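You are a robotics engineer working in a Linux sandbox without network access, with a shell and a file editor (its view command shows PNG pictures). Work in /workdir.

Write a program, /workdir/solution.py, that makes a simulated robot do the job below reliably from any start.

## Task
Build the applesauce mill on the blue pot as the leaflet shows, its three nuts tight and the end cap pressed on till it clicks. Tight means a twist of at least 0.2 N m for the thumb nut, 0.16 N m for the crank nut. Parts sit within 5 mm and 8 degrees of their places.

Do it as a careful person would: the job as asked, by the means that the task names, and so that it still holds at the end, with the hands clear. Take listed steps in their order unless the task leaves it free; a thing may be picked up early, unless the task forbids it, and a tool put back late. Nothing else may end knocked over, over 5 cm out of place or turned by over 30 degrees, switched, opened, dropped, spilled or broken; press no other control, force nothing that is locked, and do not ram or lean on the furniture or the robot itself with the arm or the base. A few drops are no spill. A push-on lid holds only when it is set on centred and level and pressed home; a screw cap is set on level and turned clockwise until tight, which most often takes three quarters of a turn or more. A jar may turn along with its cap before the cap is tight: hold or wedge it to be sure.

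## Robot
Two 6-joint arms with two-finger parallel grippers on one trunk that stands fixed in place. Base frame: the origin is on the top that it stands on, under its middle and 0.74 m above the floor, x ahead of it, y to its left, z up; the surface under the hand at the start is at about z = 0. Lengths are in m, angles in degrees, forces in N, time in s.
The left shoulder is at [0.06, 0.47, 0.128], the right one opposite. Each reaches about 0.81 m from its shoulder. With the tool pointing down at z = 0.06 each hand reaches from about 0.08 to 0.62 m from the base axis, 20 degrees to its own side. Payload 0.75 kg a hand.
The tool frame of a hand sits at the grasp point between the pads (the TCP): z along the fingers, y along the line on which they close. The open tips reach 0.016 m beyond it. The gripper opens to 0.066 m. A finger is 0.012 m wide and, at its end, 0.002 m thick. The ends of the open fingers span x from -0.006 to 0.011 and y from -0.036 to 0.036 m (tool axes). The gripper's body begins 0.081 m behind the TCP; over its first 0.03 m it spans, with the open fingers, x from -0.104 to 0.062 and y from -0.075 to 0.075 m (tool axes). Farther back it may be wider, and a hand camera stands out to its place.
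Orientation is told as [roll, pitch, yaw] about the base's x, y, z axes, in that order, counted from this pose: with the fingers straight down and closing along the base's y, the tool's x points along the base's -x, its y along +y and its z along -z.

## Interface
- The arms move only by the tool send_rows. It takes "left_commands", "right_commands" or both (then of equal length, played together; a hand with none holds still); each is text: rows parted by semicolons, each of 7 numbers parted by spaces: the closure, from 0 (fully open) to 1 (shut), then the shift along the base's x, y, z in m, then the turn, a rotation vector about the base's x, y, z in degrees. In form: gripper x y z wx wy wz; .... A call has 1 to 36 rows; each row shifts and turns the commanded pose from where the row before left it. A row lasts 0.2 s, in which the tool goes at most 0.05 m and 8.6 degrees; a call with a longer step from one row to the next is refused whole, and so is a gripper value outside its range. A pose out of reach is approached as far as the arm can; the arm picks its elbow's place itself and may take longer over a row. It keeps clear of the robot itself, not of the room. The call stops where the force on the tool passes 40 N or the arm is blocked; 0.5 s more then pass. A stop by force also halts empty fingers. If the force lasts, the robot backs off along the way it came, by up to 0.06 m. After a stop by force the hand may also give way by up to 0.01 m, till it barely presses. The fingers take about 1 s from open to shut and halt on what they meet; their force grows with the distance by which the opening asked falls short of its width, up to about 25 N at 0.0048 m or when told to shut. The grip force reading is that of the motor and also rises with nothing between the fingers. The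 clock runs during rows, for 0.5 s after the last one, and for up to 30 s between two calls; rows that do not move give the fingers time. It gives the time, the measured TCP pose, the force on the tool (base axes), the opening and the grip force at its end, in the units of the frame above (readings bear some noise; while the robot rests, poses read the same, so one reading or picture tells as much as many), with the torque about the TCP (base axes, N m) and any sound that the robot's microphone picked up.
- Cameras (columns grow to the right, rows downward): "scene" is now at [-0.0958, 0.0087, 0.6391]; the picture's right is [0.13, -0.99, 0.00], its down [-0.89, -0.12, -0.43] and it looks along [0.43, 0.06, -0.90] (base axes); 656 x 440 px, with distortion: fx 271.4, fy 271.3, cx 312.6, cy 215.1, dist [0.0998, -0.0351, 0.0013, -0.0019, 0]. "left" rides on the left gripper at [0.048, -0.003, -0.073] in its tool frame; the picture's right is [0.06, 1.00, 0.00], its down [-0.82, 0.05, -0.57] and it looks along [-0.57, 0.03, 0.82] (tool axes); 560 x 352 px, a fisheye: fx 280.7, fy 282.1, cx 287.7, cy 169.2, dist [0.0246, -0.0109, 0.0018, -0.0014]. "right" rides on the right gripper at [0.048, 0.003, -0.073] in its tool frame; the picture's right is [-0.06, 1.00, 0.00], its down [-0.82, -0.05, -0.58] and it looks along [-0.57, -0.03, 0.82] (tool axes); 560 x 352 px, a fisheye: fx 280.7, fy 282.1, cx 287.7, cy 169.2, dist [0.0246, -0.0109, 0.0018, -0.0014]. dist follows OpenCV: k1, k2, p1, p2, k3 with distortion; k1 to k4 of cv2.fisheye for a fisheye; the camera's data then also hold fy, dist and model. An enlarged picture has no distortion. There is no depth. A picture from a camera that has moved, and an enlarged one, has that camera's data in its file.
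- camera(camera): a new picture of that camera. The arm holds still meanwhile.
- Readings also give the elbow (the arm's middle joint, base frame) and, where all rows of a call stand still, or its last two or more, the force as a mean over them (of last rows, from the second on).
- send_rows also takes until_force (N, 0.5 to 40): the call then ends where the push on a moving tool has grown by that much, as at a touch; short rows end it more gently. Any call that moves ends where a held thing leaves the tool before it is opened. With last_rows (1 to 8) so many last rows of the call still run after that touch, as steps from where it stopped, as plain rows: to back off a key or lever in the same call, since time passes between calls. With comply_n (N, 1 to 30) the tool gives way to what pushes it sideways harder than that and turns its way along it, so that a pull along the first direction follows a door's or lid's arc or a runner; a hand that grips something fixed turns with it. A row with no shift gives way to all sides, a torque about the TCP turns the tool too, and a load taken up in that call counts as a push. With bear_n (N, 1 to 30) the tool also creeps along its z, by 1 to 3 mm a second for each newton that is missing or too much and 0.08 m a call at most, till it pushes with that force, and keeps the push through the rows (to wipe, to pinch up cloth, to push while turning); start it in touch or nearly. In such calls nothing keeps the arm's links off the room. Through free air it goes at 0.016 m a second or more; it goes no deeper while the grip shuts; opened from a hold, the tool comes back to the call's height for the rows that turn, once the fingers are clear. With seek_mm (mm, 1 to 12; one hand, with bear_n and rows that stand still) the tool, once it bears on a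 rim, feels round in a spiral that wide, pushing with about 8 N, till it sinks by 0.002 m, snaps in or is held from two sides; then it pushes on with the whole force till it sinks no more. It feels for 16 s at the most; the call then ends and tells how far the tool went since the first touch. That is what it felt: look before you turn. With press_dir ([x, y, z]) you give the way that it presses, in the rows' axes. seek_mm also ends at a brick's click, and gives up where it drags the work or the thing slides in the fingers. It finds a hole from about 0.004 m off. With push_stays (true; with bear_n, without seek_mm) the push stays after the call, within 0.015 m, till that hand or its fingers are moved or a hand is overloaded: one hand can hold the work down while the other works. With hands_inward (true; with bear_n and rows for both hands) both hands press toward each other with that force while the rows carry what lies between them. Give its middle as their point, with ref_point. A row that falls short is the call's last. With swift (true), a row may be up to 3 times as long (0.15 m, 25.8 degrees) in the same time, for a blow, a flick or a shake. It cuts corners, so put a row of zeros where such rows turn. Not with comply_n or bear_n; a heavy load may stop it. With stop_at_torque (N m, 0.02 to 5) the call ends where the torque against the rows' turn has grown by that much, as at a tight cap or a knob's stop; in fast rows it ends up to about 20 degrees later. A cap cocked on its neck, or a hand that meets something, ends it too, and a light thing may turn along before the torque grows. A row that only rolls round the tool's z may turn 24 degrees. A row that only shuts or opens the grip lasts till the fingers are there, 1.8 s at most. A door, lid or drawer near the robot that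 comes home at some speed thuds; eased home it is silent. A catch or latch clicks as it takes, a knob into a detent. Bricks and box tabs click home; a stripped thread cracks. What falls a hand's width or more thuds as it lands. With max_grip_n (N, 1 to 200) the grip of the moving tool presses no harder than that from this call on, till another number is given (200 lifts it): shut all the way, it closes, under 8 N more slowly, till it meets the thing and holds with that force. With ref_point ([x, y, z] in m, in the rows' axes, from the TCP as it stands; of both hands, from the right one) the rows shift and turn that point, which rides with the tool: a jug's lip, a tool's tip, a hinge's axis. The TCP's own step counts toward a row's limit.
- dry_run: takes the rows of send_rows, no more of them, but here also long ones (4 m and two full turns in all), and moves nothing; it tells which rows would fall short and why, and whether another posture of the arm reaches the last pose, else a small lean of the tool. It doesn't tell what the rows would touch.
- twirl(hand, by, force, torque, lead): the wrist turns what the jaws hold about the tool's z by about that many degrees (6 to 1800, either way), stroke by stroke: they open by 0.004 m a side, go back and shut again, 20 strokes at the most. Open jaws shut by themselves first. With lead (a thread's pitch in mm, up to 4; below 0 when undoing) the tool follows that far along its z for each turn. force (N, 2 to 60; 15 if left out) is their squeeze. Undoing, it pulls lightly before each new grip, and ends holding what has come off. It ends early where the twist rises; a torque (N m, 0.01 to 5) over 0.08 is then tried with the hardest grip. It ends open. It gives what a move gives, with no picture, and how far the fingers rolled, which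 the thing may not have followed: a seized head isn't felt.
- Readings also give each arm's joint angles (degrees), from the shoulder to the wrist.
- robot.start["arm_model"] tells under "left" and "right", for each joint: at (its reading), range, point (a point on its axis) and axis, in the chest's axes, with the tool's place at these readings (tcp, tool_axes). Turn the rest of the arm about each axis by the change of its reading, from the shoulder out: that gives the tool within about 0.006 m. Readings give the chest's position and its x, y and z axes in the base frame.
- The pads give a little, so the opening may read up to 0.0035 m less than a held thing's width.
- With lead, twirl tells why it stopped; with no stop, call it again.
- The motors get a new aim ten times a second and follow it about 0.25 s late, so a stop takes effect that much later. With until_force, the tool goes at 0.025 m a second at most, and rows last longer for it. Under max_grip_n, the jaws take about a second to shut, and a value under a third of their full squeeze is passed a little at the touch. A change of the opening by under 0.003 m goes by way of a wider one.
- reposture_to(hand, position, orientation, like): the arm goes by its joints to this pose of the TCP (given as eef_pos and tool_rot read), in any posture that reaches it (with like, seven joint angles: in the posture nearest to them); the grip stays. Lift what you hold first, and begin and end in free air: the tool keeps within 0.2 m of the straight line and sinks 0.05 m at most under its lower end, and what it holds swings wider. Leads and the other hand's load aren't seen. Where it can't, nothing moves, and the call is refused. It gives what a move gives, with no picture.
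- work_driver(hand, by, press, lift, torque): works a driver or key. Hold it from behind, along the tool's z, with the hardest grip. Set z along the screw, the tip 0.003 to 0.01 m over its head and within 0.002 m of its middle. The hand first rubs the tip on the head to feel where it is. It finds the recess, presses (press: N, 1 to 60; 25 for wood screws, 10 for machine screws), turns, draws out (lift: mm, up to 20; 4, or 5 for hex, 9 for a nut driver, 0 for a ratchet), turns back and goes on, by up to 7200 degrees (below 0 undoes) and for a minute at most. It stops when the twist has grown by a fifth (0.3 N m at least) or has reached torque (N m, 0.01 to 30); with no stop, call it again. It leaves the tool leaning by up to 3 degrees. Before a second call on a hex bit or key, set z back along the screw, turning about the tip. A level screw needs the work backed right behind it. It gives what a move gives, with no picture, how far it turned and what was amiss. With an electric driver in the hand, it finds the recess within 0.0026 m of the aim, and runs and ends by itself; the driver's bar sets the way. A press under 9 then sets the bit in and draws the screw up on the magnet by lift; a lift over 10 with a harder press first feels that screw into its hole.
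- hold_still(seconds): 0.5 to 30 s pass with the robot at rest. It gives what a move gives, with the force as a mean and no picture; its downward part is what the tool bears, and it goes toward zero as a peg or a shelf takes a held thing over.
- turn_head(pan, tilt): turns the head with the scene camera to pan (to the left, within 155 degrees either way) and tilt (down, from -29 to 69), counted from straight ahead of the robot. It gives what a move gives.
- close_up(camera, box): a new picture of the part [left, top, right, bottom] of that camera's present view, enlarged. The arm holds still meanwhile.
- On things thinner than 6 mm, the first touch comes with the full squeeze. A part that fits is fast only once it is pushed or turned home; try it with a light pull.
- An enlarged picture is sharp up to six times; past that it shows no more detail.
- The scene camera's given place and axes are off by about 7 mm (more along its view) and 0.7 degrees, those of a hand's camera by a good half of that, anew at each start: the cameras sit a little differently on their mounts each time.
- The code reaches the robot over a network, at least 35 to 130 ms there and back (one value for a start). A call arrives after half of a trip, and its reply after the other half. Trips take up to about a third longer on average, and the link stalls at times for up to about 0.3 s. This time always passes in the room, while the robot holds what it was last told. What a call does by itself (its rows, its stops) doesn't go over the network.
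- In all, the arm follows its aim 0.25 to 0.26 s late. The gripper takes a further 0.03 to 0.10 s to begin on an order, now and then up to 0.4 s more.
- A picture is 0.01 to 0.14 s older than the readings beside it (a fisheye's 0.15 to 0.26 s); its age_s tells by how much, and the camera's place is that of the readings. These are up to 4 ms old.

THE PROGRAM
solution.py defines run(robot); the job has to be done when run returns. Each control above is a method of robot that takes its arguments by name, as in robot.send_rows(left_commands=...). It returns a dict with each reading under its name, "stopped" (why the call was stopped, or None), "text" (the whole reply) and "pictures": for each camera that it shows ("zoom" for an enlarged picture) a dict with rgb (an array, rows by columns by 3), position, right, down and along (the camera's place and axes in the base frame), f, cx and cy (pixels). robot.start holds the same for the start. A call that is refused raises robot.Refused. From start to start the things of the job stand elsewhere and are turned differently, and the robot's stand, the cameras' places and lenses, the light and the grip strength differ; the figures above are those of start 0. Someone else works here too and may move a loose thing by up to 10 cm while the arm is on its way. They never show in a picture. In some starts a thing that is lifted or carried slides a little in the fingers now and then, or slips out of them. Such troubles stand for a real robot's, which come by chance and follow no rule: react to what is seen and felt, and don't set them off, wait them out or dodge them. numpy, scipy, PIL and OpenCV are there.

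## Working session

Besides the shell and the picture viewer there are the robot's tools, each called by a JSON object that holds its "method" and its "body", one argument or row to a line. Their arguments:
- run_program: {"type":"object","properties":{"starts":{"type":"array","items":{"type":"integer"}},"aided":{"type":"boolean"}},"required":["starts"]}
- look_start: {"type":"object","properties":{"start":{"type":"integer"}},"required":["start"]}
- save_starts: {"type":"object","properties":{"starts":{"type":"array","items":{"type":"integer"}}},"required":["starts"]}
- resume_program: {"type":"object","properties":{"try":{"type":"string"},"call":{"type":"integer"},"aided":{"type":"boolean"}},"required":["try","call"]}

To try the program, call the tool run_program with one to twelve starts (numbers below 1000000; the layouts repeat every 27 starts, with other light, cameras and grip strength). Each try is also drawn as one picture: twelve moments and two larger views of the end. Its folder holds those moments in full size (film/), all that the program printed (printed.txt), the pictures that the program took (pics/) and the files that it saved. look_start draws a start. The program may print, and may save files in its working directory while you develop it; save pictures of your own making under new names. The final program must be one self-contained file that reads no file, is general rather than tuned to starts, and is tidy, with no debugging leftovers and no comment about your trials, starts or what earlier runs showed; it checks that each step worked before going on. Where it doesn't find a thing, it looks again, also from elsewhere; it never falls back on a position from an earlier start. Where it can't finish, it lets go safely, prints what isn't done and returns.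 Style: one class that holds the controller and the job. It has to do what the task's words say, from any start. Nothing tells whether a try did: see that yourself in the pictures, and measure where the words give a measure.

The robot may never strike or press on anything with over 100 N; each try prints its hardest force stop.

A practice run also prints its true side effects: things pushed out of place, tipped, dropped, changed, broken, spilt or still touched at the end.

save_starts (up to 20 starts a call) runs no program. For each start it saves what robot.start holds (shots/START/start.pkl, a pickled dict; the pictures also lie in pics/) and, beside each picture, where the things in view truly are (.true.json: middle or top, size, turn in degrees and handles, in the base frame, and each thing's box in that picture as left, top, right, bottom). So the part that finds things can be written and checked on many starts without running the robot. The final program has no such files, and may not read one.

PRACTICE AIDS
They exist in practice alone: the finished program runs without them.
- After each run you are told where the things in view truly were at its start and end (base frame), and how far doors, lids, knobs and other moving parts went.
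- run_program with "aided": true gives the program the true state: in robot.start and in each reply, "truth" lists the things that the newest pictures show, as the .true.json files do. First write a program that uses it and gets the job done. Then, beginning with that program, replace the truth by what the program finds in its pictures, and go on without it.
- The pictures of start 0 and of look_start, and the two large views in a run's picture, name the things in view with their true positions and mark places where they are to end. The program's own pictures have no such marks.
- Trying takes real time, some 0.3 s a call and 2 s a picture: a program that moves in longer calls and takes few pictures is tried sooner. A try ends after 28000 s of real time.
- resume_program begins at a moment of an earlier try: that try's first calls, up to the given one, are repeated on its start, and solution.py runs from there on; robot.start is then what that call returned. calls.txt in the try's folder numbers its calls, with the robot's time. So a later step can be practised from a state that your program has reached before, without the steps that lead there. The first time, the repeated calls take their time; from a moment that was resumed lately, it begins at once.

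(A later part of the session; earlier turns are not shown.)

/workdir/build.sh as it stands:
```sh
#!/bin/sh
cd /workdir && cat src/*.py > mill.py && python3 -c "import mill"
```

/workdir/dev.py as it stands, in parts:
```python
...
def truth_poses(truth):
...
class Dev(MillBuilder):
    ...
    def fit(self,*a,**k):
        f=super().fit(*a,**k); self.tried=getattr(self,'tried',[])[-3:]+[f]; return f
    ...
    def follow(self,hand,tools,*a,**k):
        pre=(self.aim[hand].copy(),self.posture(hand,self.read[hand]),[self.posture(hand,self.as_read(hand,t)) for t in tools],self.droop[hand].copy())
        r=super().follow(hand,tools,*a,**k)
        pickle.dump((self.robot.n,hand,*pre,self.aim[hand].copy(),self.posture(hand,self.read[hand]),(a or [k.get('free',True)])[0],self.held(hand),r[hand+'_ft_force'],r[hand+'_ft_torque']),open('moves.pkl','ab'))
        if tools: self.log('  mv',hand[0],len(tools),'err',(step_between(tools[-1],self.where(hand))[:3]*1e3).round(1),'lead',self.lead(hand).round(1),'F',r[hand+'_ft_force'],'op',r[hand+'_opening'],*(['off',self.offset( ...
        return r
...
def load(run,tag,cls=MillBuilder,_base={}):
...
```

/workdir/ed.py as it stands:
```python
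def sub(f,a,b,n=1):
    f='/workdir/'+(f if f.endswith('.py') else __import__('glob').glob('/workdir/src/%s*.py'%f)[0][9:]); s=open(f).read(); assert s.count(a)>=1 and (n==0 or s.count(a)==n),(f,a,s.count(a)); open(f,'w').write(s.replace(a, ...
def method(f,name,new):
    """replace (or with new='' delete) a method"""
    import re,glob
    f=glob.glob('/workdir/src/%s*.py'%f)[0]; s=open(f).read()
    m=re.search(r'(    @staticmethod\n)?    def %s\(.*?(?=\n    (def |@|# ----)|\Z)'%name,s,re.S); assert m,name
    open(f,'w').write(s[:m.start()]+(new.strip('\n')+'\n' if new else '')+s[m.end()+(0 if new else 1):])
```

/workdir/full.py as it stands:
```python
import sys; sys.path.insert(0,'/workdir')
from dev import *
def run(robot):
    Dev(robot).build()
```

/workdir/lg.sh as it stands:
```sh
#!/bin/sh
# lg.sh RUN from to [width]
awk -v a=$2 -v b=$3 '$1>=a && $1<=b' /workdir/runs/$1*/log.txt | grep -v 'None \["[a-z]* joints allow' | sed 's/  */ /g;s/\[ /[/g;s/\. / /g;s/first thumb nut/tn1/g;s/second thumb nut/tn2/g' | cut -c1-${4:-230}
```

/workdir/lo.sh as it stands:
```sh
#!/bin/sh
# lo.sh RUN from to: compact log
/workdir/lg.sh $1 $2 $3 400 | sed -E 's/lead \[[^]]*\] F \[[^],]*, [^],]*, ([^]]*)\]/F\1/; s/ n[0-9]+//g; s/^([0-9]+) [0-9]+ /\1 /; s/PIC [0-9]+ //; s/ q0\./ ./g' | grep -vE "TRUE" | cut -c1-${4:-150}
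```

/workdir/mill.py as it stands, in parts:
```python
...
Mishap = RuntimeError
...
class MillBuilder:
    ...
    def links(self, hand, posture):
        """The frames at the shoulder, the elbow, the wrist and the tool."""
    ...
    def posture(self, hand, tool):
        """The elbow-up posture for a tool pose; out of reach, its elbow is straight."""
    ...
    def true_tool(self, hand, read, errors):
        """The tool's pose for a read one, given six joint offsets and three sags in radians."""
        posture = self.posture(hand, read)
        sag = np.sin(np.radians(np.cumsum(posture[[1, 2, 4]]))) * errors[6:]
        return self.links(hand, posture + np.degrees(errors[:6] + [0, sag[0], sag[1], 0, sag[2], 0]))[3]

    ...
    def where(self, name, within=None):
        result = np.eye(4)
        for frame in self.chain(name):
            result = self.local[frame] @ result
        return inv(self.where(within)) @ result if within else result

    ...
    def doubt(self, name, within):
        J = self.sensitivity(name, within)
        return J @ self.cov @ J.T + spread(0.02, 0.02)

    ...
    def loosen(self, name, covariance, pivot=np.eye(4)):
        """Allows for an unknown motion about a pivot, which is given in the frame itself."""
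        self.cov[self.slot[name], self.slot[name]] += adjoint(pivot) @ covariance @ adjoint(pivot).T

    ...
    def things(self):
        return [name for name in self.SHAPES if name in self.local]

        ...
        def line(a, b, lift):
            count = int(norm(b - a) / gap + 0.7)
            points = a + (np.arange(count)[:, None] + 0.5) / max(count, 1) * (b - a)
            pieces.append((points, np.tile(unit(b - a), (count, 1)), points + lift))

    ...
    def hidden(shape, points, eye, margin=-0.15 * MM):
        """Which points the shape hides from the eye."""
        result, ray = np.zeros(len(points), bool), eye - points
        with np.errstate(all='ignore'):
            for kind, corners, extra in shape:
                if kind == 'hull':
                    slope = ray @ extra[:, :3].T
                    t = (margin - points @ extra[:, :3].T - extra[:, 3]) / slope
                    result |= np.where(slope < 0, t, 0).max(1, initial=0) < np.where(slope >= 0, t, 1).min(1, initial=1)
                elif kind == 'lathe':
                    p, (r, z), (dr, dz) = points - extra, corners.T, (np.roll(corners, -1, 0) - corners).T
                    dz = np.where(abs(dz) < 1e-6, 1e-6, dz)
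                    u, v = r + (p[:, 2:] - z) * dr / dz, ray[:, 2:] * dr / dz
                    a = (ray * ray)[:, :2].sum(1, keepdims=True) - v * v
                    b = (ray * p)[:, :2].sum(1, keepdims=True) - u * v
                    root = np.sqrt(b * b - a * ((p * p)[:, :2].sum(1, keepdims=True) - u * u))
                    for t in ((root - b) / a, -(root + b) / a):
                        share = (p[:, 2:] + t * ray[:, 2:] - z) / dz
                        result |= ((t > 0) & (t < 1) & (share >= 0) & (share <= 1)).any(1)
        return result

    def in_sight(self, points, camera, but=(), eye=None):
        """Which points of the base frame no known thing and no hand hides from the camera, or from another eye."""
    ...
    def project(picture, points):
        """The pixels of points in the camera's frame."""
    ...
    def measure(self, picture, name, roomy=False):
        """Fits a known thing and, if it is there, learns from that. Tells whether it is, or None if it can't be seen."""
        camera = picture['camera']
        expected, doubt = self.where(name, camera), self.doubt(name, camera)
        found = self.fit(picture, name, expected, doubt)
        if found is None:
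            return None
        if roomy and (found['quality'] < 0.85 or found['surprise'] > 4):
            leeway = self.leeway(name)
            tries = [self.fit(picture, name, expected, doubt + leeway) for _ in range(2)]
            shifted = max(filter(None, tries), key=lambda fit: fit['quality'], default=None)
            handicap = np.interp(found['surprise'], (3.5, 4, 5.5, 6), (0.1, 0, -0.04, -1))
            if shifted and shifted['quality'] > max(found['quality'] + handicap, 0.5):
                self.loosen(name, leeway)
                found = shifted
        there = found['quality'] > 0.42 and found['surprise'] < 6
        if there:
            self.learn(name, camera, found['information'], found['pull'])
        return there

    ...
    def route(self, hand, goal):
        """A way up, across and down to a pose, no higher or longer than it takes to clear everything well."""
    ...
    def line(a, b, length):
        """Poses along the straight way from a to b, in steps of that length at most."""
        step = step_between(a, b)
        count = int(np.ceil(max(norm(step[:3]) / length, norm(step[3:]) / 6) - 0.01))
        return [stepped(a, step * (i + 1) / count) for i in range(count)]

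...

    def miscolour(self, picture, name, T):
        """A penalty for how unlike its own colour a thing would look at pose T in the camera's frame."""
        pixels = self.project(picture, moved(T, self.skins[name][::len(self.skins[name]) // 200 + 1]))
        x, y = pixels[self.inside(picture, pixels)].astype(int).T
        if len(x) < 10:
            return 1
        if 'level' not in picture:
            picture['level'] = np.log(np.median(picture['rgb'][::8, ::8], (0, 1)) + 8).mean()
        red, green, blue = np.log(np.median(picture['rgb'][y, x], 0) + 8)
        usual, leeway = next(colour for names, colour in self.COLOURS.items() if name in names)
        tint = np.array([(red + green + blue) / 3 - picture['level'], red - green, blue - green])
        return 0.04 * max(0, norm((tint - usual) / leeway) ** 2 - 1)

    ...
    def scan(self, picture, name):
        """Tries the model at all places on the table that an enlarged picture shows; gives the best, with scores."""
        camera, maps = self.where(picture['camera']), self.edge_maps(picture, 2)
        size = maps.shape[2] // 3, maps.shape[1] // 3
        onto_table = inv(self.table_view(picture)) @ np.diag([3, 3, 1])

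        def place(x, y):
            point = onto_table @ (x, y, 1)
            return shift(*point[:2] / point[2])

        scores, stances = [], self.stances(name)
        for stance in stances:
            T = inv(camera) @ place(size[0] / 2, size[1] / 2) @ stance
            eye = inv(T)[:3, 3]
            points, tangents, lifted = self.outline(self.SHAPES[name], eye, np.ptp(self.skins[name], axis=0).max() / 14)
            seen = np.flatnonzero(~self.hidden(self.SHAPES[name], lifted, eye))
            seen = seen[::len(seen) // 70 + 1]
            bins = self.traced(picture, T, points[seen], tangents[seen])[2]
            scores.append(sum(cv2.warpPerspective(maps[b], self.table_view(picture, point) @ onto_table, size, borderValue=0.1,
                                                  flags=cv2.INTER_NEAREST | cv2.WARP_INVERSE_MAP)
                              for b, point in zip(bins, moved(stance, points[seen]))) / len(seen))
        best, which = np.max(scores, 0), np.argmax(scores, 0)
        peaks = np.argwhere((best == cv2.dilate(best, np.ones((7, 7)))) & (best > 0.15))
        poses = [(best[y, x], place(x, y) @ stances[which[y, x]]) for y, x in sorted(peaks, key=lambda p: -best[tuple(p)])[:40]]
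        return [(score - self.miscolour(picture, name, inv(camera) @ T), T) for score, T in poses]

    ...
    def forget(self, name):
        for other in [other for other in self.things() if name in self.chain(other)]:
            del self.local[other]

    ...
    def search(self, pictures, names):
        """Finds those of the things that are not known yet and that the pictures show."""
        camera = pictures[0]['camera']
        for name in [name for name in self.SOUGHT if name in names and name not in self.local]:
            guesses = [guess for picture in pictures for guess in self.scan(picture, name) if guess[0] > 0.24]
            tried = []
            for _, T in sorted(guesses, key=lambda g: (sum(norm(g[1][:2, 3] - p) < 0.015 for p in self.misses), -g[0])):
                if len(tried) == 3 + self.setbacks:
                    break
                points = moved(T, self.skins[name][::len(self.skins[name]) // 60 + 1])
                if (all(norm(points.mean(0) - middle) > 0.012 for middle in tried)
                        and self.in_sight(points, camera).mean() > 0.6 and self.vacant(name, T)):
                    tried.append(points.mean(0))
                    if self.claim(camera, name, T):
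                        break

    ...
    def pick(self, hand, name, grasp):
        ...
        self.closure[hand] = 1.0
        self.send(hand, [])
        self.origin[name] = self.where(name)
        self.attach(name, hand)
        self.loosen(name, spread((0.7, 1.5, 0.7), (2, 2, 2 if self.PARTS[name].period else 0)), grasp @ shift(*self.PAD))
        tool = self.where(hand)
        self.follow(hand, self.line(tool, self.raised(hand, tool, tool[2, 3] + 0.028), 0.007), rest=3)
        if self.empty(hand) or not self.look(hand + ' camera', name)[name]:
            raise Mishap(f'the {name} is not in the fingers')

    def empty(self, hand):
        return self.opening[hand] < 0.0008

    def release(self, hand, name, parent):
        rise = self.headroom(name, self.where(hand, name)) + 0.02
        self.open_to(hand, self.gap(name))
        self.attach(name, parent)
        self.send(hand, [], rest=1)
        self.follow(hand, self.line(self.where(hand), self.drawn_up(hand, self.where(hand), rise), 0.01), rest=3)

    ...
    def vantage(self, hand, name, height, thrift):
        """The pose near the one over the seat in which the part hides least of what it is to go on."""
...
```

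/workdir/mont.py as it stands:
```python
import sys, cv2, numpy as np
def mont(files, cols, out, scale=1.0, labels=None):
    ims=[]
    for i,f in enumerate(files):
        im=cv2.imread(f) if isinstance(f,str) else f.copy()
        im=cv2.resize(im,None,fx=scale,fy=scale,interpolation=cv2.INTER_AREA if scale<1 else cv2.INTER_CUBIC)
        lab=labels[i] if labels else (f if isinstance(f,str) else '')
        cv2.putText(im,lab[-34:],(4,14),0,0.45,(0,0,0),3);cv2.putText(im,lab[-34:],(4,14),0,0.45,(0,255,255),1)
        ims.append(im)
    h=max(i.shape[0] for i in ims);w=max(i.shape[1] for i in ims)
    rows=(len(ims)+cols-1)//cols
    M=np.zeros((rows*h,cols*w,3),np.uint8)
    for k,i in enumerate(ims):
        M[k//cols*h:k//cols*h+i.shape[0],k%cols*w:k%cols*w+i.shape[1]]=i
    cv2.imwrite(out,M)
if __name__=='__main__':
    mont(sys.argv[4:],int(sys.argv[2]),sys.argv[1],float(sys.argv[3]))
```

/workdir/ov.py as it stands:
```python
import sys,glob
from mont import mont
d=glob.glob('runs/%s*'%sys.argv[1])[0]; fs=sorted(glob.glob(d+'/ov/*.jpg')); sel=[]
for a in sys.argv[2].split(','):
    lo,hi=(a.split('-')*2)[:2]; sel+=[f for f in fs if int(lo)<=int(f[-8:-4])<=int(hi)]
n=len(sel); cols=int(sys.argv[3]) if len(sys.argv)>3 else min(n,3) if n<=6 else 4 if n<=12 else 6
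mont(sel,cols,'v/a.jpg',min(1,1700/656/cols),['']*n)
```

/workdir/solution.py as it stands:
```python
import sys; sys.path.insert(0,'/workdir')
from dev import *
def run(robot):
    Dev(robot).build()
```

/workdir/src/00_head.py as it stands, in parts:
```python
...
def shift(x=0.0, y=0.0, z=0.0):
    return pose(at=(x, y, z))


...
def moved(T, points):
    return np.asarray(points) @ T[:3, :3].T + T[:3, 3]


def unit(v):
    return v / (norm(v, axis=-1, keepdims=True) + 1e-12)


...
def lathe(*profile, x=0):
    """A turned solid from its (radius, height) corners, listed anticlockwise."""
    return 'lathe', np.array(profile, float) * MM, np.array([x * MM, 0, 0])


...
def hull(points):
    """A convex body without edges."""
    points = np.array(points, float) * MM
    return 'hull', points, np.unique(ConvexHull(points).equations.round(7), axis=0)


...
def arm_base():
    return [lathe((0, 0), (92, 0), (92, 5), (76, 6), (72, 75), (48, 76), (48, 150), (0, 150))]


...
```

```bash
cd /workdir && cat > t_a.py <<'E'
from dev import *
m=load('031_start168','held_sieve')
print(m.shoulder['left'])
for n in m.things(): print(n,(m.where(n)[:3,3]*1e3).round())
goal=m.vantage('left','sieve',40,4)
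r=m.route('left',goal); L=m.load('left')
for T in r[:14]:
    P=moved(T,L); print((T[:3,3]*1e3).round(), m.posture('left',T).round(), (norm(P[:,:2]-m.shoulder['left'][:2],axis=1).min()*1e3).round(), (P[:,2].min()*1e3).round())
E
OMP_NUM_THREADS=1 python3 t_a.py; python3 ov.py 031_start168 97-108 3
```

```text
[0.06 0.47 0.13]
pot [423. 186.   0.]
collar [424. 186.  74.]
bowl [423. 186.  73.]
sieve [228.  57.  24.]
holder [ 498. -229.   -0.]
left base [ 60. 470.   0.]
right base [  60. -470.    0.]
mast [0. 0. 0.]
leaflet [ 546. -515.   -3.]
other leaflet [543. 174.   0.]
spindle [ 498. -229.    5.]
paddle [ 156. -102.    0.]
spring [ 610. -251.    0.]
washer [281. 205.  -0.]
bar [454. -73.   0.]
first thumb nut [276. 375.  -0.]
second thumb nut [312. 580.  -0.]
bush [508. 399.  -0.]
crank [ 517. -132.   -0.]
crank nut [ 612. -194.   -0.]
grip [ 400. -265.    0.]
cap [509. -22.  -0.]
[230.  57.  75.] [-68.  34.  78.   0.  69. -68.] 399.0 54.0
[230.  57. 105.] [-68.  32.  75.   0.  74. -68.] 399.0 84.0
[230.  57. 135.] [-68.  30.  71.   0.  79. -68.] 399.0 114.0
[230.  57. 165.] [-68.  29.  66.   0.  85. -68.] 399.0 144.0
[230.  57. 195.] [-68.  29.  61.   0.  90. -68.] 399.0 174.0
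[230.  57. 225.] [-68.  29.  55.   0.  96. -68.] 399.0 204.0
[252.  64. 225.] [-65.  30.  54.   0.  96. -61.] 400.0 204.0
[273.  73. 225.] [-62.  30.  54.   0.  96. -54.] 401.0 204.0
[294.  83. 225.] [-59.  30.  53.   0.  97. -47.] 403.0 204.0
[315.  95. 225.] [-56.  31.  53.   0.  97. -40.] 405.0 204.0
[335. 107. 225.] [-53.  31.  52.   0.  97. -34.] 406.0 204.0
[354. 120. 225.] [-50.  31.  52.   0.  97. -27.] 407.0 204.0
[373. 135. 225.] [-47.  32.  51.   0.  97. -20.] 409.0 204.0
[391. 150. 225.] [-44.  32.  51.   0.  97. -13.] 410.0 204.0
```

View /workdir/v/a.jpg

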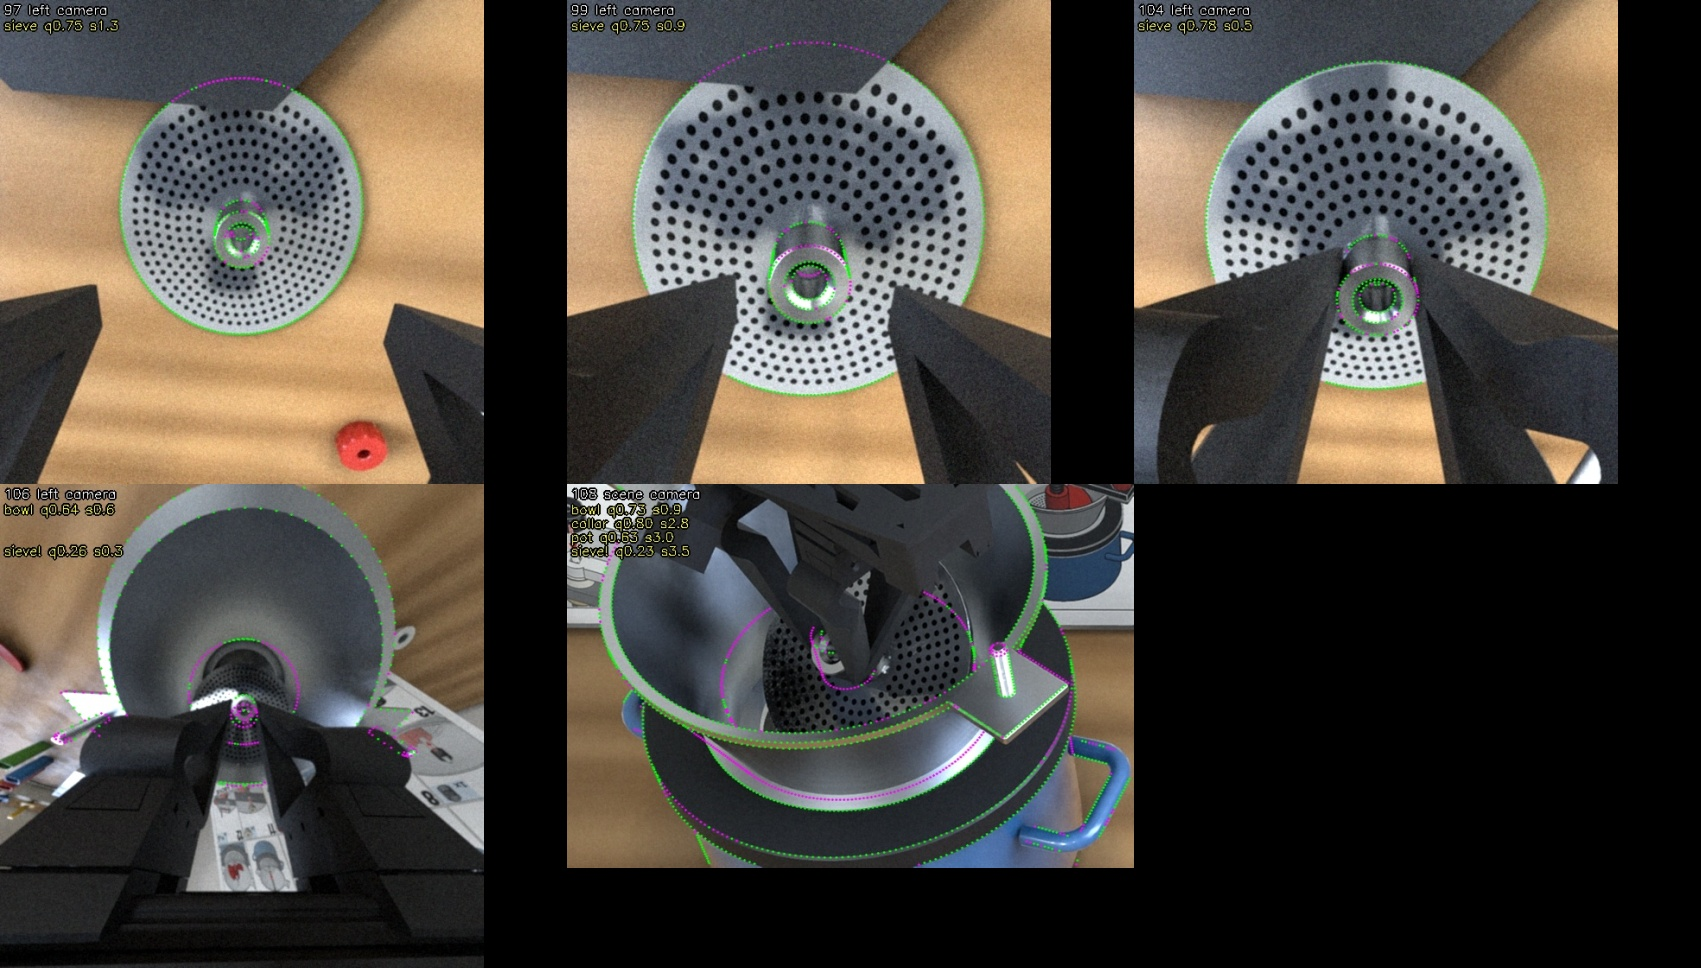

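```bash
cd /workdir && cat > t_a.py <<'E'
from dev import *
def moves(run):
    f=open('runs/%s/moves.pkl'%run,'rb'); out=[]
    try:
        while 1: out.append(pickle.load(f))
    except EOFError: return out
for run,p,n in (('031_start168',104,105),):
  m=load(run,p); L=m.load('left')
  for mv in moves(run):
    if mv[0]==n:
        for q in mv[4]:
            T=m.true_tool('left',m.links('left',q)[3],m.errors['left arm']); P=moved(T,L)
            print((T[:3,3]*1e3).round(), q.round(), (norm(P[:,:2]-m.shoulder['left'][:2],axis=1).min()*1e3).round(), (P[:,2].min()*1e3).round(), (KDTree(moved(m.where('bowl'),m.skins['bowl'])).query(P)[0].min()*1e3).round())
E
OMP_NUM_THREADS=1 python3 t_a.py; grep -n -A3 "HELD sieve" runs/028_start141/log.txt | cut -c1-200 | head -20
```

```text
[202. 506.  76.] [ 15. -23. 139.  -3.  65.  13.] 97.0 52.0 280.0
[202. 506. 102.] [ 15. -26. 135.  -3.  72.  13.] 97.0 78.0 272.0
[202. 506. 129.] [ 15. -28. 131.  -3.  78.  13.] 97.0 105.0 266.0
[202. 506. 156.] [ 15. -29. 127.  -3.  84.  13.] 97.0 132.0 263.0
[202. 506. 182.] [ 15. -29. 122.  -3.  89.  13.] 97.0 158.0 263.0
[202. 506. 209.] [ 15. -29. 117.  -3.  94.  13.] 97.0 185.0 265.0
[225. 500. 220.] [ 11. -25. 112.  -3.  94.  12.] 118.0 196.0 250.0
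[248. 492. 230.] [  7. -21. 108.  -3.  94.  11.] 140.0 206.0 233.0
[272. 481. 238.] [  4. -16. 103.  -3.  94.  11.] 163.0 214.0 214.0
[295. 467. 244.] [ -0. -12.  99.  -3.  95.  10.] 186.0 220.0 195.0
[317. 449. 249.] [-4. -7. 94. -3. 95.  9.] 209.0 225.0 174.0
[339. 429. 251.] [-7. -3. 89. -3. 95.  8.] 233.0 228.0 151.0
[359. 406. 252.] [-11.   2.  85.  -3.  95.   7.] 256.0 229.0 128.0
[377. 381. 251.] [-15.   6.  80.  -3.  95.   6.] 280.0 228.0 105.0
[392. 352. 249.] [-19.  10.  76.  -3.  95.   5.] 303.0 225.0 84.0
[405. 322. 244.] [-22.  15.  71.  -3.  95.   4.] 326.0 220.0 68.0
[415. 290. 238.] [-26.  19.  67.  -3.  95.   3.] 349.0 214.0 46.0
[421. 256. 230.] [-30.  24.  62.  -3.  95.   2.] 371.0 206.0 33.0
[424. 220. 220.] [-34.  28.  58.  -3.  95.   1.] 392.0 197.0 27.0
[423. 185. 209.] [-37.  32.  53.  -3.  95.   0.] 413.0 185.0 41.0
[423. 185. 186.] [-37.  32.  58.  -3.  91.   0.] 413.0 163.0 29.0
[423. 185. 164.] [-37.  33.  62.  -3.  87.   0.] 413.0 140.0 21.0
[423. 185. 141.] [-37.  33.  65.  -3.  83.   0.] 413.0 118.0 12.0
142:107 124 HELD sieve [ 0.85 -0.02 -0.95  0.15  0.37 -0.35] 0.019
143-107 124 SAVE held sieve wall 150
144-108 131   mv l 23 err [1.8 0.9 1.1] lead [-0.2  0.8  0.4 -0.1 -0.1 -0.1] F [3.0, -1.3, 3.4] op 0.019 off [  0.7 -10.2  41.1  -0.1   0.1  -0. ]
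145-109 131  PIC 109 left  bowl q0.73 s0.9 n195; sieve* q0.56 s1.8 n119
--
249:159 180 HELD sieve [-1.11  0.03 -1.74 -0.07 -0.13  0.12] 0.019
250-159 180 SAVE held sieve wall 204
251-160 187   mv l 23 err [-0.6 -1.3  4. ] lead [ 0.   1.   0.4 -0.1 -0.1 -0.1] F [2.4, -1.2, 5.1] op 0.019 off [ 0.4 -1.4 44.   0.1 -0.4 -0.3]
252-161 187  PIC 161 left  bowl q0.73 s0.7 n199; sieve* q0.57 s3.0 n102
```

```bash
cd /workdir && cat > t_a.py <<'E'
from dev import *
def back(m,px,z):
    p=m.pic; C=m.where(p['camera']); d=C[:3,:3]@np.array([(px[0]-p['cx'])/p['f'],(px[1]-p['cy'])/p['f'],1]); return ((C[:3,3]+d*(z-C[2,3])/d[2]-m.shoulder['left'])[:2]*1e3).round(1)
m=load('031_start168',97); s=560/484
for px in [(10,90),(272,110),(390,0),(0,78)]: print(back(m,np.array(px)*s,.008))
m=load('031_start168',99)
for px in [(0,72),(857-567,93),(955-567,0)]: print(back(m,np.array(px)*s,.008))
E
OMP_NUM_THREADS=1 python3 t_a.py; grep -n "washer" runs/031_start176/log.txt | head -30 | cut -c1-170
```

```text
[103.3 -41.3]
[103.2  45. ]
[73.6 77.3]
[100.3 -43.8]
[103.  -16.5]
[103.   45.2]
[86.6 62.6]
35:29 16 CLAIM washer [ 0.56 -0.33] False q0.40 c0.15
36:29 16  PIC 29 scene washer! q0.40 s0.6 n136
87:77 106 CLAIM washer [0.08 0.35] False q0.44 c0.16
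88:77 106  PIC 77 left  washer! q0.44 s1.1 n348
93:84 121 SURVEY ['washer MISSING'] [array([0.54, 0.08]), array([ 0.55, -0.61])] wall 167
408:322 477 SAVE before washer wall 583
415:329 477 CLAIM washer [0.09 0.37] True q0.58 c0.00
416:329 477  PIC 329 scene washer q0.58 s0.4 n181
417:402 477 PICK washer left tilt 40
419:404 495  PIC 404 left  washer q0.59 s2.3 n349
420:405 495 MOVED washer [0.097, 0.366, 0.004] [0.061, 0.293, 0.004] 0
422:406 497  PIC 406 left  washer! q0.02 s0.1 n780
423:406 497 MISHAP RuntimeError('the washer is not where it was')
449:RuntimeError: the washer is not where it was
453:415 511 SAVE before washer wall 625
455:417 511 CLAIM washer [0.06 0.3 ] True q0.87 c0.00
456:417 511  PIC 417 scene washer q0.87 s0.9 n191
457:418 511 PICK washer left tilt 0
459:420 519  PIC 420 left  washer q0.86 s2.0 n343
461:422 522  PIC 422 left  washer q0.89 s1.0 n772
466:428 528  PIC 428 left  washer q0.89 s0.4 n649
467:428 528 HELD washer [-0.91  0.14 -0.86 -0.16 -0.69  0.09] 0.0249
468:428 528 SAVE held washer wall 641
470:430 534  PIC 430 left  bowl q0.83 s1.2 n318; paddle q0.71 s2.5 n106; spindle q0.50 s2.1 n76; washer q0.86 s0.7 n158
473:432 536  PIC 432 scene bowl q0.86 s1.9 n391; paddle q0.81 s1.7 n125; spindle q0.69 s0.8 n122; washer q0.90 s1.1 n34
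475:433 536  PIC 433 left  bowl q0.86 s0.5 n357; paddle q0.60 s1.5 n195; spindle q0.59 s1.0 n117; washer q0.89 s0.3 n270
477:433 536 LINE washer 48
487:443 547  PIC 443 left  bowl q0.90 s0.7 n176; paddle q0.75 s1.5 n227; spindle q0.65 s1.0 n118; washer q0.88 s0.4 n228
489:443 547 LINE washer 10
498:452 556  PIC 452 left  bowl q0.89 s0.8 n138; paddle q0.75 s1.7 n239; spindle q0.67 s0.9 n133; washer q0.87 s0.3 n216
```

```bash
cd /workdir && ./lo.sh 031_start157 1 66 170 | grep -v " mv " | head -70; grep -n "MISHAP" runs/031_start157/log.txt | cut -c1-120
```

```text
5 left left .98 s2.3
9 right right .97 s2.4
10 scene 
11 scene 
12 CLAIM leaflet [0.54 -0.53] True .96 c0.03
12 scene leaflet .96 s2.5
13 CLAIM other leaflet [0.55 0.11] True .95 c0.03
13 scene other leaflet .95 s1.6
14 scene 
15 scene 
16 scene 
17 scene 
18 scene 
19 scene 
20 CLAIM bowl [0.42 0.44] True .73 c0.00
20 scene bowl .73 s1.2
21 CLAIM pot [0.33 0.17] True .79 c0.00
21 scene pot .79 s2.8
22 CLAIM collar [0.31 -0.07] True .76 c0.00
22 scene collar .76 s0.7
23 CLAIM sieve [0.26 0.41] True .77 c0.00
23 scene sieve .77 s0.7
24 CLAIM bar [0.44 -0.09] True .95 c0.00
24 scene bar .95 s0.9
25 CLAIM paddle [0.34 -0.27] True .83 c0.00
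25 scene paddle .83 s0.9
26 CLAIM holder [0.49 -0.31] True .84 c0.00
26 scene holder .84 s0.8
27 CLAIM tn1 [0.18 0.31] True .71 c0.01
27 scene tn1 .71 s0.3
28 CLAIM tn2 [0.03 0.34] True .65 c0.06
28 scene tn2 .65 s0.3
29 CLAIM washer [0.18 0.53] True .85 c0.00
29 scene washer .85 s0.5
30 CLAIM bush [0.27 0.54] True .87 c0.00
30 scene bush .87 s0.6
31 CLAIM crank nut [0.56 -0.24] True .88 c0.00
31 scene crank nut .88 s0.6
32 CLAIM grip [0.21 -0.21] True .75 c0.00
32 scene grip .75 s0.8
33 CLAIM cap [0.44 0.06] True .88 c0.00
33 scene cap .88 s0.5
34 CLAIM crank [0.46 0.27] True .72 c0.00
34 scene crank .72 s0.5
35 CLAIM spring [0.5 -0.16] True .75 c0.00
35 scene spring .75 s1.0
35 SURVEY ['bush 21mm 0deg'] [array([0.55, -0.55]), array([0.55, 0.12])] wall 62
35 SAVE before collar wall 62
35 PICK collar left tilt 0
37 left collar .85 s3.9
39 left collar .80 s1.9
47 left collar .72 s0.8
47 HELD collar [-0.74 -0.78 -2.94 -0.17 0.18 0.13] 0.027
47 SAVE held collar wall 87
49 left pot .91 s1.6; collar .72 s0.9
49 off [-18.76 36.23 36.46 -0.29 0.35 -0.54]
51 scene pot .68 s3.7; collar .76 s2.4
51 off [1.65 2.16 22.86 -0.35 0.28 0.11]
52 left collar .77 s0.3
52 off [1.29 2.28 22.86 -0.41 0.24 0.06]
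52 LINE collar 6
59 left collar .77 s0.9
59 off [-0.5 0.71 0.7 -0.04 -0.02 -0.18]
62 left collar .83 s0.6
62 off [-0.21 0.47 0.46 -0.27 0.36 -0.17]
65 scene pot .67 s1.1; collar .77 s0.8
65 off [-0.59 0.76 0.42 -0.12 0.28 -0.35]
65 PICK crank left tilt 0
93:67 75 MISHAP TypeError("Dev.refind() got an unexpected keyword argument 'poor'")
126:78 92 MISHAP TypeError("Dev.refind() got an unexpected keyword argument 'poor'")
159:89 109 MISHAP TypeError("Dev.refind() got an unexpected keyword argument 'poor'")
192:100 126 MISHAP TypeError("Dev.refind() got an unexpected keyword argument 'poor'")
225:111 145 MISHAP TypeError("Dev.refind() got an unexpected keyword argument 'poor'")
258:122 164 MISHAP TypeError("Dev.refind() got an unexpected keyword argument 'poor'")
515:303 413 MISHAP RuntimeError('the spring is not where it was')
680:417 567 MISHAP TypeError("Dev.refind() got an unexpected keyword argument 'poor'")
720:428 586 MISHAP TypeError("Dev.refind() got an unexpected keyword argument 'poor'")
760:439 604 MISHAP TypeError("Dev.refind() got an unexpected keyword argument 'poor'")
```

```bash
cd /workdir && ./lo.sh 031_start157 122 200 170 | grep -v " mv " | grep -v " off " | head -50; grep "TRUE" runs/031_start157/log.txt | head -8 | cut -c1-170
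```

```text
122 left 
122 MISHAP TypeError("Dev.refind() got an unexpected keyword argument 'poor'")
122 SAVE mishap 122 wall 214
130 scene 
131 scene pot .64 s0.3; collar .76 s0.7
131 SAVE before bowl wall 222
131 PICK bowl left tilt 21
133 left bowl* .79 s5.3
135 left bowl .79 s2.3
143 left bowl .73 s1.9
143 HELD bowl [-0.6 4.18 1.38 -2.93 0.14 -2.87] 0.0022
143 SAVE held bowl wall 238
145 left collar! .92 s7.2; bowl .75 s0.7
147 scene collar .75 s1.2; pot .48 s0.9; bowl! .28 s2.9
148 left collar! .85 s7.5; bowl .78 s0.2
148 LINE bowl 18
156 left collar! .85 s6.4; bowl* .79 s0.5
157 LINE bowl 19.8
165 left collar .88 s5.5; pot! .69 s6.6; bowl .78 s3.6
166 LINE bowl 16.0
174 left collar .85 s1.0; pot! .76 s7.3; bowl .78 s1.1
177 left collar .90 s1.2; pot .65 s4.4; bowl .84 s1.7
180 scene collar! .75 s7.5; pot .63 s5.3; bowl* .82 s0.9
180 SAVE before sieve wall 295
180 PICK sieve left tilt 0
182 left sieve* .91 s2.2
184 left sieve .87 s1.5
190 left sieve .82 s0.6
190 HELD sieve [-0.14 0.03 -1.46 0.03 0.12 -0.07] 0.0191
190 SAVE held sieve wall 309
192 left bowl .75 s1.6; sieve .80 s2.8
194 scene bowl .74 s2.1; collar .60 s2.9; pot .48 s1.8; sieve .73 s1.4
195 left bowl .77 s0.5; sieve .82 s2.0
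195 LINE sieve 10
65 68 TRUE pot [0.338, 0.159, 0.04] yaw -96.0 tilt 0 [0.0, 0.08] | est [333.1 175.5   0.1] yaw -91.0 tilt 0.5
65 68 TRUE collar [0.338, 0.16, 0.083] yaw -51.0 tilt 0 [0.074, 0.092] | est [331.9 175.2  73.6] yaw 43.7 tilt 0.5
180 230 TRUE pot [0.338, 0.159, 0.04] yaw -96.0 tilt 0 [0.0, 0.08] | est [333.3 174.4   0.3] yaw -91.5 tilt 0.5
180 230 TRUE collar [0.338, 0.159, 0.083] yaw -51.0 tilt 0 [0.074, 0.092] | est [333.5 172.5  73.7] yaw 43.2 tilt 0.5
180 230 TRUE bowl [0.339, 0.159, 0.125] yaw -138.0 tilt 0 [0.074, 0.175] | est [334.7 173.7  73.8] yaw 42.8 tilt 0.5
208 267 TRUE pot [0.338, 0.159, 0.04] yaw -96.0 tilt 0 [0.0, 0.08] | est [333.1 174.1   0.3] yaw -91.4 tilt 0.4
208 267 TRUE collar [0.338, 0.159, 0.083] yaw -51.0 tilt 0 [0.074, 0.092] | est [333.8 173.6  73.8] yaw 43.3 tilt 0.4
208 267 TRUE bowl [0.339, 0.159, 0.125] yaw -138.0 tilt 0 [0.074, 0.175] | est [334.1 173.2  73.8] yaw 42.6 tilt 0.4
```

```bash
cd /workdir && cat > t_a.py <<'E'
from dev import *
import glob,json
for d in sorted(glob.glob('runs/0[1-3]*/st/before_collar.pkl')):
    run=d.split('/')[1]; S=int(run.split('start')[1])
    if S<100: continue
    try: m=load(run,'before_collar')
    except Exception as e: continue
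    TP=truth_poses(json.load(open(f'shots/{S%27}/pics/000_scene.true.json'))['things'])
    ns=[n for n in TP if n in m.local and 'thumb' not in n and n!='spindle']
    a=np.array([complex(*TP[n][:2,3]) for n in ns]); b=np.array([complex(*m.where(n)[:2,3]) for n in ns]); ok=abs(a-b)<.04
    A=np.c_[a[ok]-(-.096),np.ones(ok.sum())]; x=np.linalg.lstsq(A,(b-a)[ok],rcond=None)[0]
    print(run,'scale %.1f%% yaw %.1f shift %.0f %.0f  res %.1f'%(x[0].real*100,np.degrees(x[0].imag),x[1].real*1e3,x[1].imag*1e3,abs(A@x-(b-a)[ok]).max()*1e3),end=' ')
    for tag in ('before_bar','before_washer','before_paddle'):
        if glob.glob('runs/%s/st/%s.pkl'%(run,tag)):
            m=load(run,tag); print('L',np.degrees(m.errors['left arm']).round(1),end=''); break
    print()
E
OMP_NUM_THREADS=1 python3 t_a.py
```

```text
018_start117 scale 0.4% yaw 0.4 shift -0 -0  res 0.9 L [-0.4 -0.2 -0.4  3.   0.8 -0.1  0.8  0.4 -0.2]
018_start118 scale 0.3% yaw -0.1 shift -5 0  res 0.8 L [ 0.9 -0.1  0.1 -2.2  1.3 -0.6 -0.3 -0.1 -0.1]
018_start119 scale 0.4% yaw 0.6 shift -8 4  res 1.1 L [ 1.2 -1.   1.1 -4.   0.8 -0.1  0.6 -0.4 -0. ]
018_start120 scale 0.3% yaw -0.0 shift 5 4  res 1.0 L [ 0.7  0.3 -0.7 -1.3  1.6  2.3 -0.2 -0.3 -0.1]
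019_start121 scale 0.5% yaw -0.1 shift -3 -4  res 1.0 L [-0.7  0.1  0.2  3.8  1.1 -1.1  0.4 -0.3  0.1]
019_start123 scale 0.4% yaw -0.9 shift -11 0  res 1.5 
019_start124 scale -0.1% yaw 0.2 shift 3 2  res 11.9 L [ 1.  -0.5  0.6 -1.2  1.4 -1.7 -0.1 -0.3  0.1]
019_start125 scale 0.3% yaw 0.2 shift 5 1  res 2.7 L [ 0.1  0.2 -0.2  0.3  0.5  3.5 -0.1 -0.1  0.1]
025_start126 scale 0.4% yaw 0.6 shift 1 2  res 0.5 L [ 1.   0.1 -0.4 -0.5  1.9 -2.   0.2 -0.1 -0.1]
025_start127 scale 0.4% yaw -0.2 shift 6 10  res 0.8 L [-0.7 -0.6  0.8  3.  -1.8 -1.8  0.4 -0.2 -0.4]
025_start128 scale 0.4% yaw -0.1 shift 1 6  res 0.6 L [ 1.2 -0.5  0.7 -3.1 -0.4  0.   0.  -0.5 -0.2]
025_start129 scale 0.4% yaw -0.2 shift -0 -1  res 0.7 L [-1.3  0.3 -0.3  4.7  1.1 -0.3  0.2 -0.2 -0.1]
027_start126 scale 0.5% yaw 0.3 shift 1 2  res 0.6 L [ 1.3  0.1 -0.4 -0.5  1.6 -2.5  0.2  0.1  0. ]
027_start127 scale 0.3% yaw -0.2 shift 6 11  res 0.7 L [-0.8 -0.2  0.5  2.9 -1.8 -1.9  0.2 -0.4 -0. ]
027_start129 scale 0.4% yaw -0.2 shift -0 0  res 0.6 L [-1.2  0.4 -0.5  4.8  1.1 -1.1  0.1 -0.  -0. ]
027_start131 scale 0.4% yaw -0.1 shift 3 6  res 1.1 L [-1.2  0.4 -0.7  4.8  1.   1.8 -0.   0.2  0.1]
028_start141 scale 0.4% yaw -0.5 shift 5 -0  res 1.0 
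028_start146 scale 0.4% yaw 0.2 shift -1 1  res 0.9 L [ 1.6 -0.5  0.5 -4.   0.7  0.3  0.3 -0.2 -0.1]
028_start149 scale 0.2% yaw -0.0 shift 5 -1  res 8.6 L [-1.   1.1 -1.1  4.   0.6 -0.1 -0.3 -0.2  0.2]
028_start153 scale 0.4% yaw -0.0 shift -4 5  res 0.6 L [ 0.8 -0.  -0.3 -0.5  1.6 -2.2  0.2  0.2  0. ]
031_start135 scale 0.5% yaw 0.7 shift 5 -1  res 1.2 L [-0.3  0.   0.2  1.9 -0.2  2.   0.3 -0.2 -0.2]
031_start136 scale 0.4% yaw -0.5 shift -0 3  res 0.7 L [ 0.2  0.1  0.   1.   0.3  2.5 -0.  -0.2 -0.1]
031_start157 scale 0.4% yaw 0.6 shift -7 11  res 0.9 L [-1.4 -2.   1.7  4.6 -0.7 -1.8  1.5  0.5 -0.5]
031_start159 scale 0.4% yaw -0.0 shift -2 -1  res 1.1 L [ 1.2  0.6 -0.1 -0.7  3.5  0.4 -0.3 -0.4 -0.1]
031_start160 scale 0.4% yaw 0.4 shift -3 -4  res 1.1 L [ 0.2 -0.9  1.2 -2.5 -2.4  1.6  0.2 -0.2  0. ]
031_start161 scale 0.4% yaw 0.2 shift 2 4  res 1.0 L [ 0.2 -0.3  0.4  2.   0.6  2.1  0.5  0.1 -0.3]
031_start168 scale 0.4% yaw -0.4 shift 1 -1  res 0.7 L [-1.  -0.1  0.4  2.8 -0.8  0.   0.  -0.1  0.1]
031_start176 scale 0.5% yaw 0.2 shift -3 6  res 4.1 L [-1.3  0.2 -0.3  4.   0.9 -0.4  0.  -0.1 -0.1]
```

```bash
cd /workdir && cat > t_a.py <<'E'
import glob,re
for d in sorted(glob.glob('runs/0[23]*/log.txt')):
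    if int(d[5:8])<25: continue
    o=[]
    for l in open(d):
        if ' PIC ' in l:
            for n,q,s,k in re.findall(r'([a-z!*]+) q([\d.]+) s([\d.]+) n(\d+)',l):
                if float(s)>5.5 and float(q)>.65: o.append('%s %s %s %s s%s n%s'%(l.split()[0],l.split()[4][0],n,q,s,k))
    if o: print(d[5:17],'; '.join(o))
E
python3 t_a.py
```

```text
025_start126 140 r bowl! 0.79 s6.1 n225; 142 s sieve! 0.82 s6.4 n128; 143 r bowl 0.80 s5.8 n271
025_start127 265 l paddle! 0.80 s6.3 n256; 273 l paddle! 0.80 s6.5 n268; 276 l paddle! 0.76 s7.0 n370; 425 l bar 0.75 s5.8 n177; 644 l pot! 0.81 s6.3 n67; 655 l pot! 0.90 s7.0 n68; 755 l nut 0.81 s5.8 n95
025_start128 194 r sieve! 0.82 s6.1 n63; 411 s spindle 0.69 s5.6 n70; 584 l bar! 0.84 s7.9 n236; 598 l collar! 0.91 s7.0 n49; 598 l bar! 0.75 s6.6 n225; 600 s bar! 0.80 s7.0 n414; 601 l bar! 0.77 s8.2 n212; 751 l nut! 0.74 s7.3 n76; 754 l nut! 0.73 s6.2 n67; 842 l bowl 0.76 s6.0 n128; 889 s collar! 0.72 s10.6 n20; 934 l nut 0.72 s5.6 n81; 1085 l crank! 0.74 s6.4 n130; 1208 l paddle! 0.77 s6.4 n106; 1210 s crank! 0.73 s8.4 n118
027_start126 480 l bar 0.83 s5.9 n151
027_start127 508 l pot 0.70 s5.9 n78; 659 s spindle 0.68 s5.7 n95; 661 r crank! 0.71 s6.6 n376; 674 r crank! 0.71 s6.7 n376
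027_start129 168 s bowl 0.79 s5.7 n923; 202 s spindle 0.73 s5.8 n125; 223 l sieve 0.84 s6.0 n66; 604 l pot! 0.86 s6.2 n19; 711 l bar 0.94 s5.9 n195; 936 l paddle 0.87 s5.6 n72; 1150 l pot! 0.87 s6.7 n61
027_start131 835 l crank 0.78 s5.6 n197; 872 l bush 0.94 s5.6 n77; 997 l bar! 0.75 s8.1 n223; 997 l nut! 0.78 s6.7 n56; 1045 s bush! 0.96 s6.0 n102
028_start146 156 r pot! 0.88 s6.9 n31; 207 s sieve! 0.68 s7.7 n56; 474 l paddle! 0.71 s7.0 n31; 506 l paddle! 0.74 s8.8 n31
028_start153 544 l pot 0.66 s5.7 n77; 644 l bar 0.81 s5.8 n203; 814 l paddle! 0.79 s7.2 n94; 988 s paddle 0.80 s5.7 n80; 1046 l grip 0.70 s5.6 n107
031_start135 146 r sieve! 0.73 s6.1 n39
031_start136 101 s pot! 0.76 s6.5 n117; 163 s pot 0.79 s5.6 n55; 182 r sieve! 0.76 s6.4 n67
031_start157 145 l collar! 0.92 s7.2 n108; 148 l collar! 0.85 s7.5 n71; 156 l collar! 0.85 s6.4 n61; 165 l pot! 0.69 s6.6 n26; 174 l pot! 0.76 s7.3 n29; 180 s collar! 0.75 s7.5 n248; 224 s bowl! 0.77 s6.3 n727; 241 s sieve! 0.68 s7.5 n177
031_start160 146 r sieve 0.76 s5.6 n191
```

```bash
cd /workdir && cat > e.py <<'E'
from ed import *
sub('00',"""    return [lathe((0, 0), (92, 0), (92, 5), (76, 6), (72, 75), (48, 76), (48, 150), (0, 150))]
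""","""    \"\"\"The foot of an arm. Parts may lie partly under its plate, which therefore only screens the view.\"\"\"
    plate = hull([(112 * np.cos(a), 112 * np.sin(a), z) for a in np.radians(np.arange(22.5, 360, 45)) for z in (0, 8.5)])
    return [lathe((0, 0), (92, 0), (92, 5), (76, 6), (72, 75), (48, 76), (48, 150), (0, 150)), ('screen', *plate[1:])]
""")
sub('20',"if kind == 'hull':","if kind in ('hull', 'screen'):")
sub('20',"""                self.loosen(name, leeway)
                found = shifted
        there = found['quality'] > 0.42 and found['surprise'] < 6
""","""                self.loosen(name, leeway * max(1, shifted['surprise'] / 2) ** (0 if self.parent[name] else 4))
                found = shifted
        plain = found['quality'] > 0.8 and len(found['support']) > 100
        there = found['quality'] > 0.42 and found['surprise'] < (10 if plain else 6)
""")
sub('60',"""            raise Mishap(f'the {name} is not in the fingers')
""","""            raise Mishap(f'the {name} is not in the fingers')
        self.leave_base(hand)

    def leave_base(self, hand):
        \"\"\"Draws a wide load away from the arm's own base, which it would brush as it rises.\"\"\"
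        tool = self.where(hand)
        outward = (moved(tool, self.load(hand)) - self.shoulder[hand])[:, :2]
        lack = 0.135 - norm(outward, axis=1).min()
        if lack > 0.01:
            self.follow(hand, self.line(tool, shift(*lack * unit(outward.mean(0)), lack / 3) @ tool, 0.01))
""")
E
python3 e.py && ./build.sh && cp full.py solution.py && cat > t_a.py <<'E'
from dev import *
for run,p,n in (('031_start176',404,'washer'),('031_start176',77,'washer'),('031_start176',329,'washer'),('031_start168',97,'sieve')):
    m=load(run,p); c=m.pic['camera']; f=m.fit(m.pic,n,m.where(n,c),m.doubt(n,c)); print(f and (f['quality'],f['surprise'],len(f['pixels']),m.miscolour(m.pic,n,f['pose'])))
E
OMP_NUM_THREADS=1 python3 t_a.py
```

```text
(np.float32(0.88388747), np.float64(2.2909000233567136), 165, np.float64(0.06685920635733843))
(np.float32(0.4933066), np.float64(1.414364880544551), 352, np.float64(0.16087102881960996))
(np.float32(0.92585397), np.float64(0.40689589670530296), 83, 0.0)
(np.float32(0.8431493), np.float64(1.376270201385899), 307, 0.0)
```

```bash
cd /workdir && cat > t_a.py <<'E'
from dev import *
for run,p,n in (('031_start176',404,'washer'),('031_start176',329,'washer'),('031_start168',97,'sieve')):
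    m=load(run,p); c=m.pic['camera']; P=moved(m.where(n), m.skins[n][::len(m.skins[n]) // 60 + 1]); m.forget(n); print(m.in_sight(P,c).mean())
E
OMP_NUM_THREADS=1 python3 t_a.py;  python3 ov.py 031_start176 77,329,404 3
```

```text
0.38596491228070173
0.40350877192982454
0.95
```

View /workdir/v/a.jpg

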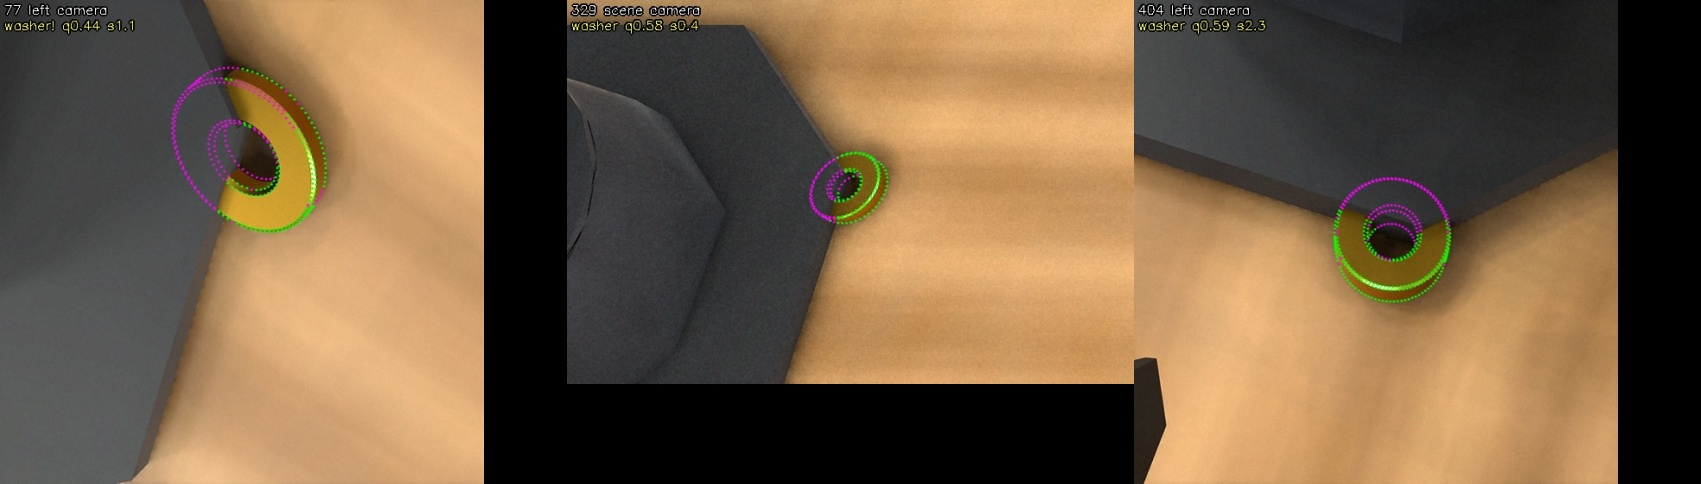

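```bash
cd /workdir && cat > e.py <<'E'
from ed import *
sub('50',"""    def miscolour(self, picture, name, T):
        \"\"\"A penalty for how unlike its own colour a thing would look at pose T in the camera's frame.\"\"\"
        pixels = self.project(picture, moved(T, self.skins[name][::len(self.skins[name]) // 200 + 1]))
""","""    def miscolour(self, picture, name, T, careful=True):
        \"\"\"A penalty for how unlike its own colour a thing would look at pose T in the camera's frame.\"\"\"
        camera, points = picture['camera'], moved(T, self.skins[name][::len(self.skins[name]) // 200 + 1])
        if careful:
            points = points[self.in_sight(moved(self.where(camera), points), camera, but=[name])]
        pixels = self.project(picture, points)
""")
sub('50',"self.miscolour(picture, name, inv(camera) @ T), T)","self.miscolour(picture, name, inv(camera) @ T, False), T)")
sub('50',"self.in_sight(points, camera).mean() > 0.6","self.in_sight(points, camera).mean() > 0.25")
E
python3 e.py && ./build.sh && cp full.py solution.py; python3 -c "
for s in (189,190,191,194,195,197,199,200,203,207,211,215): print(s,s%27,end='; ')"
```

```text
189 0; 190 1; 191 2; 194 5; 195 6; 197 8; 199 10; 200 11; 203 14; 207 18; 211 22; 215 26; 
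```

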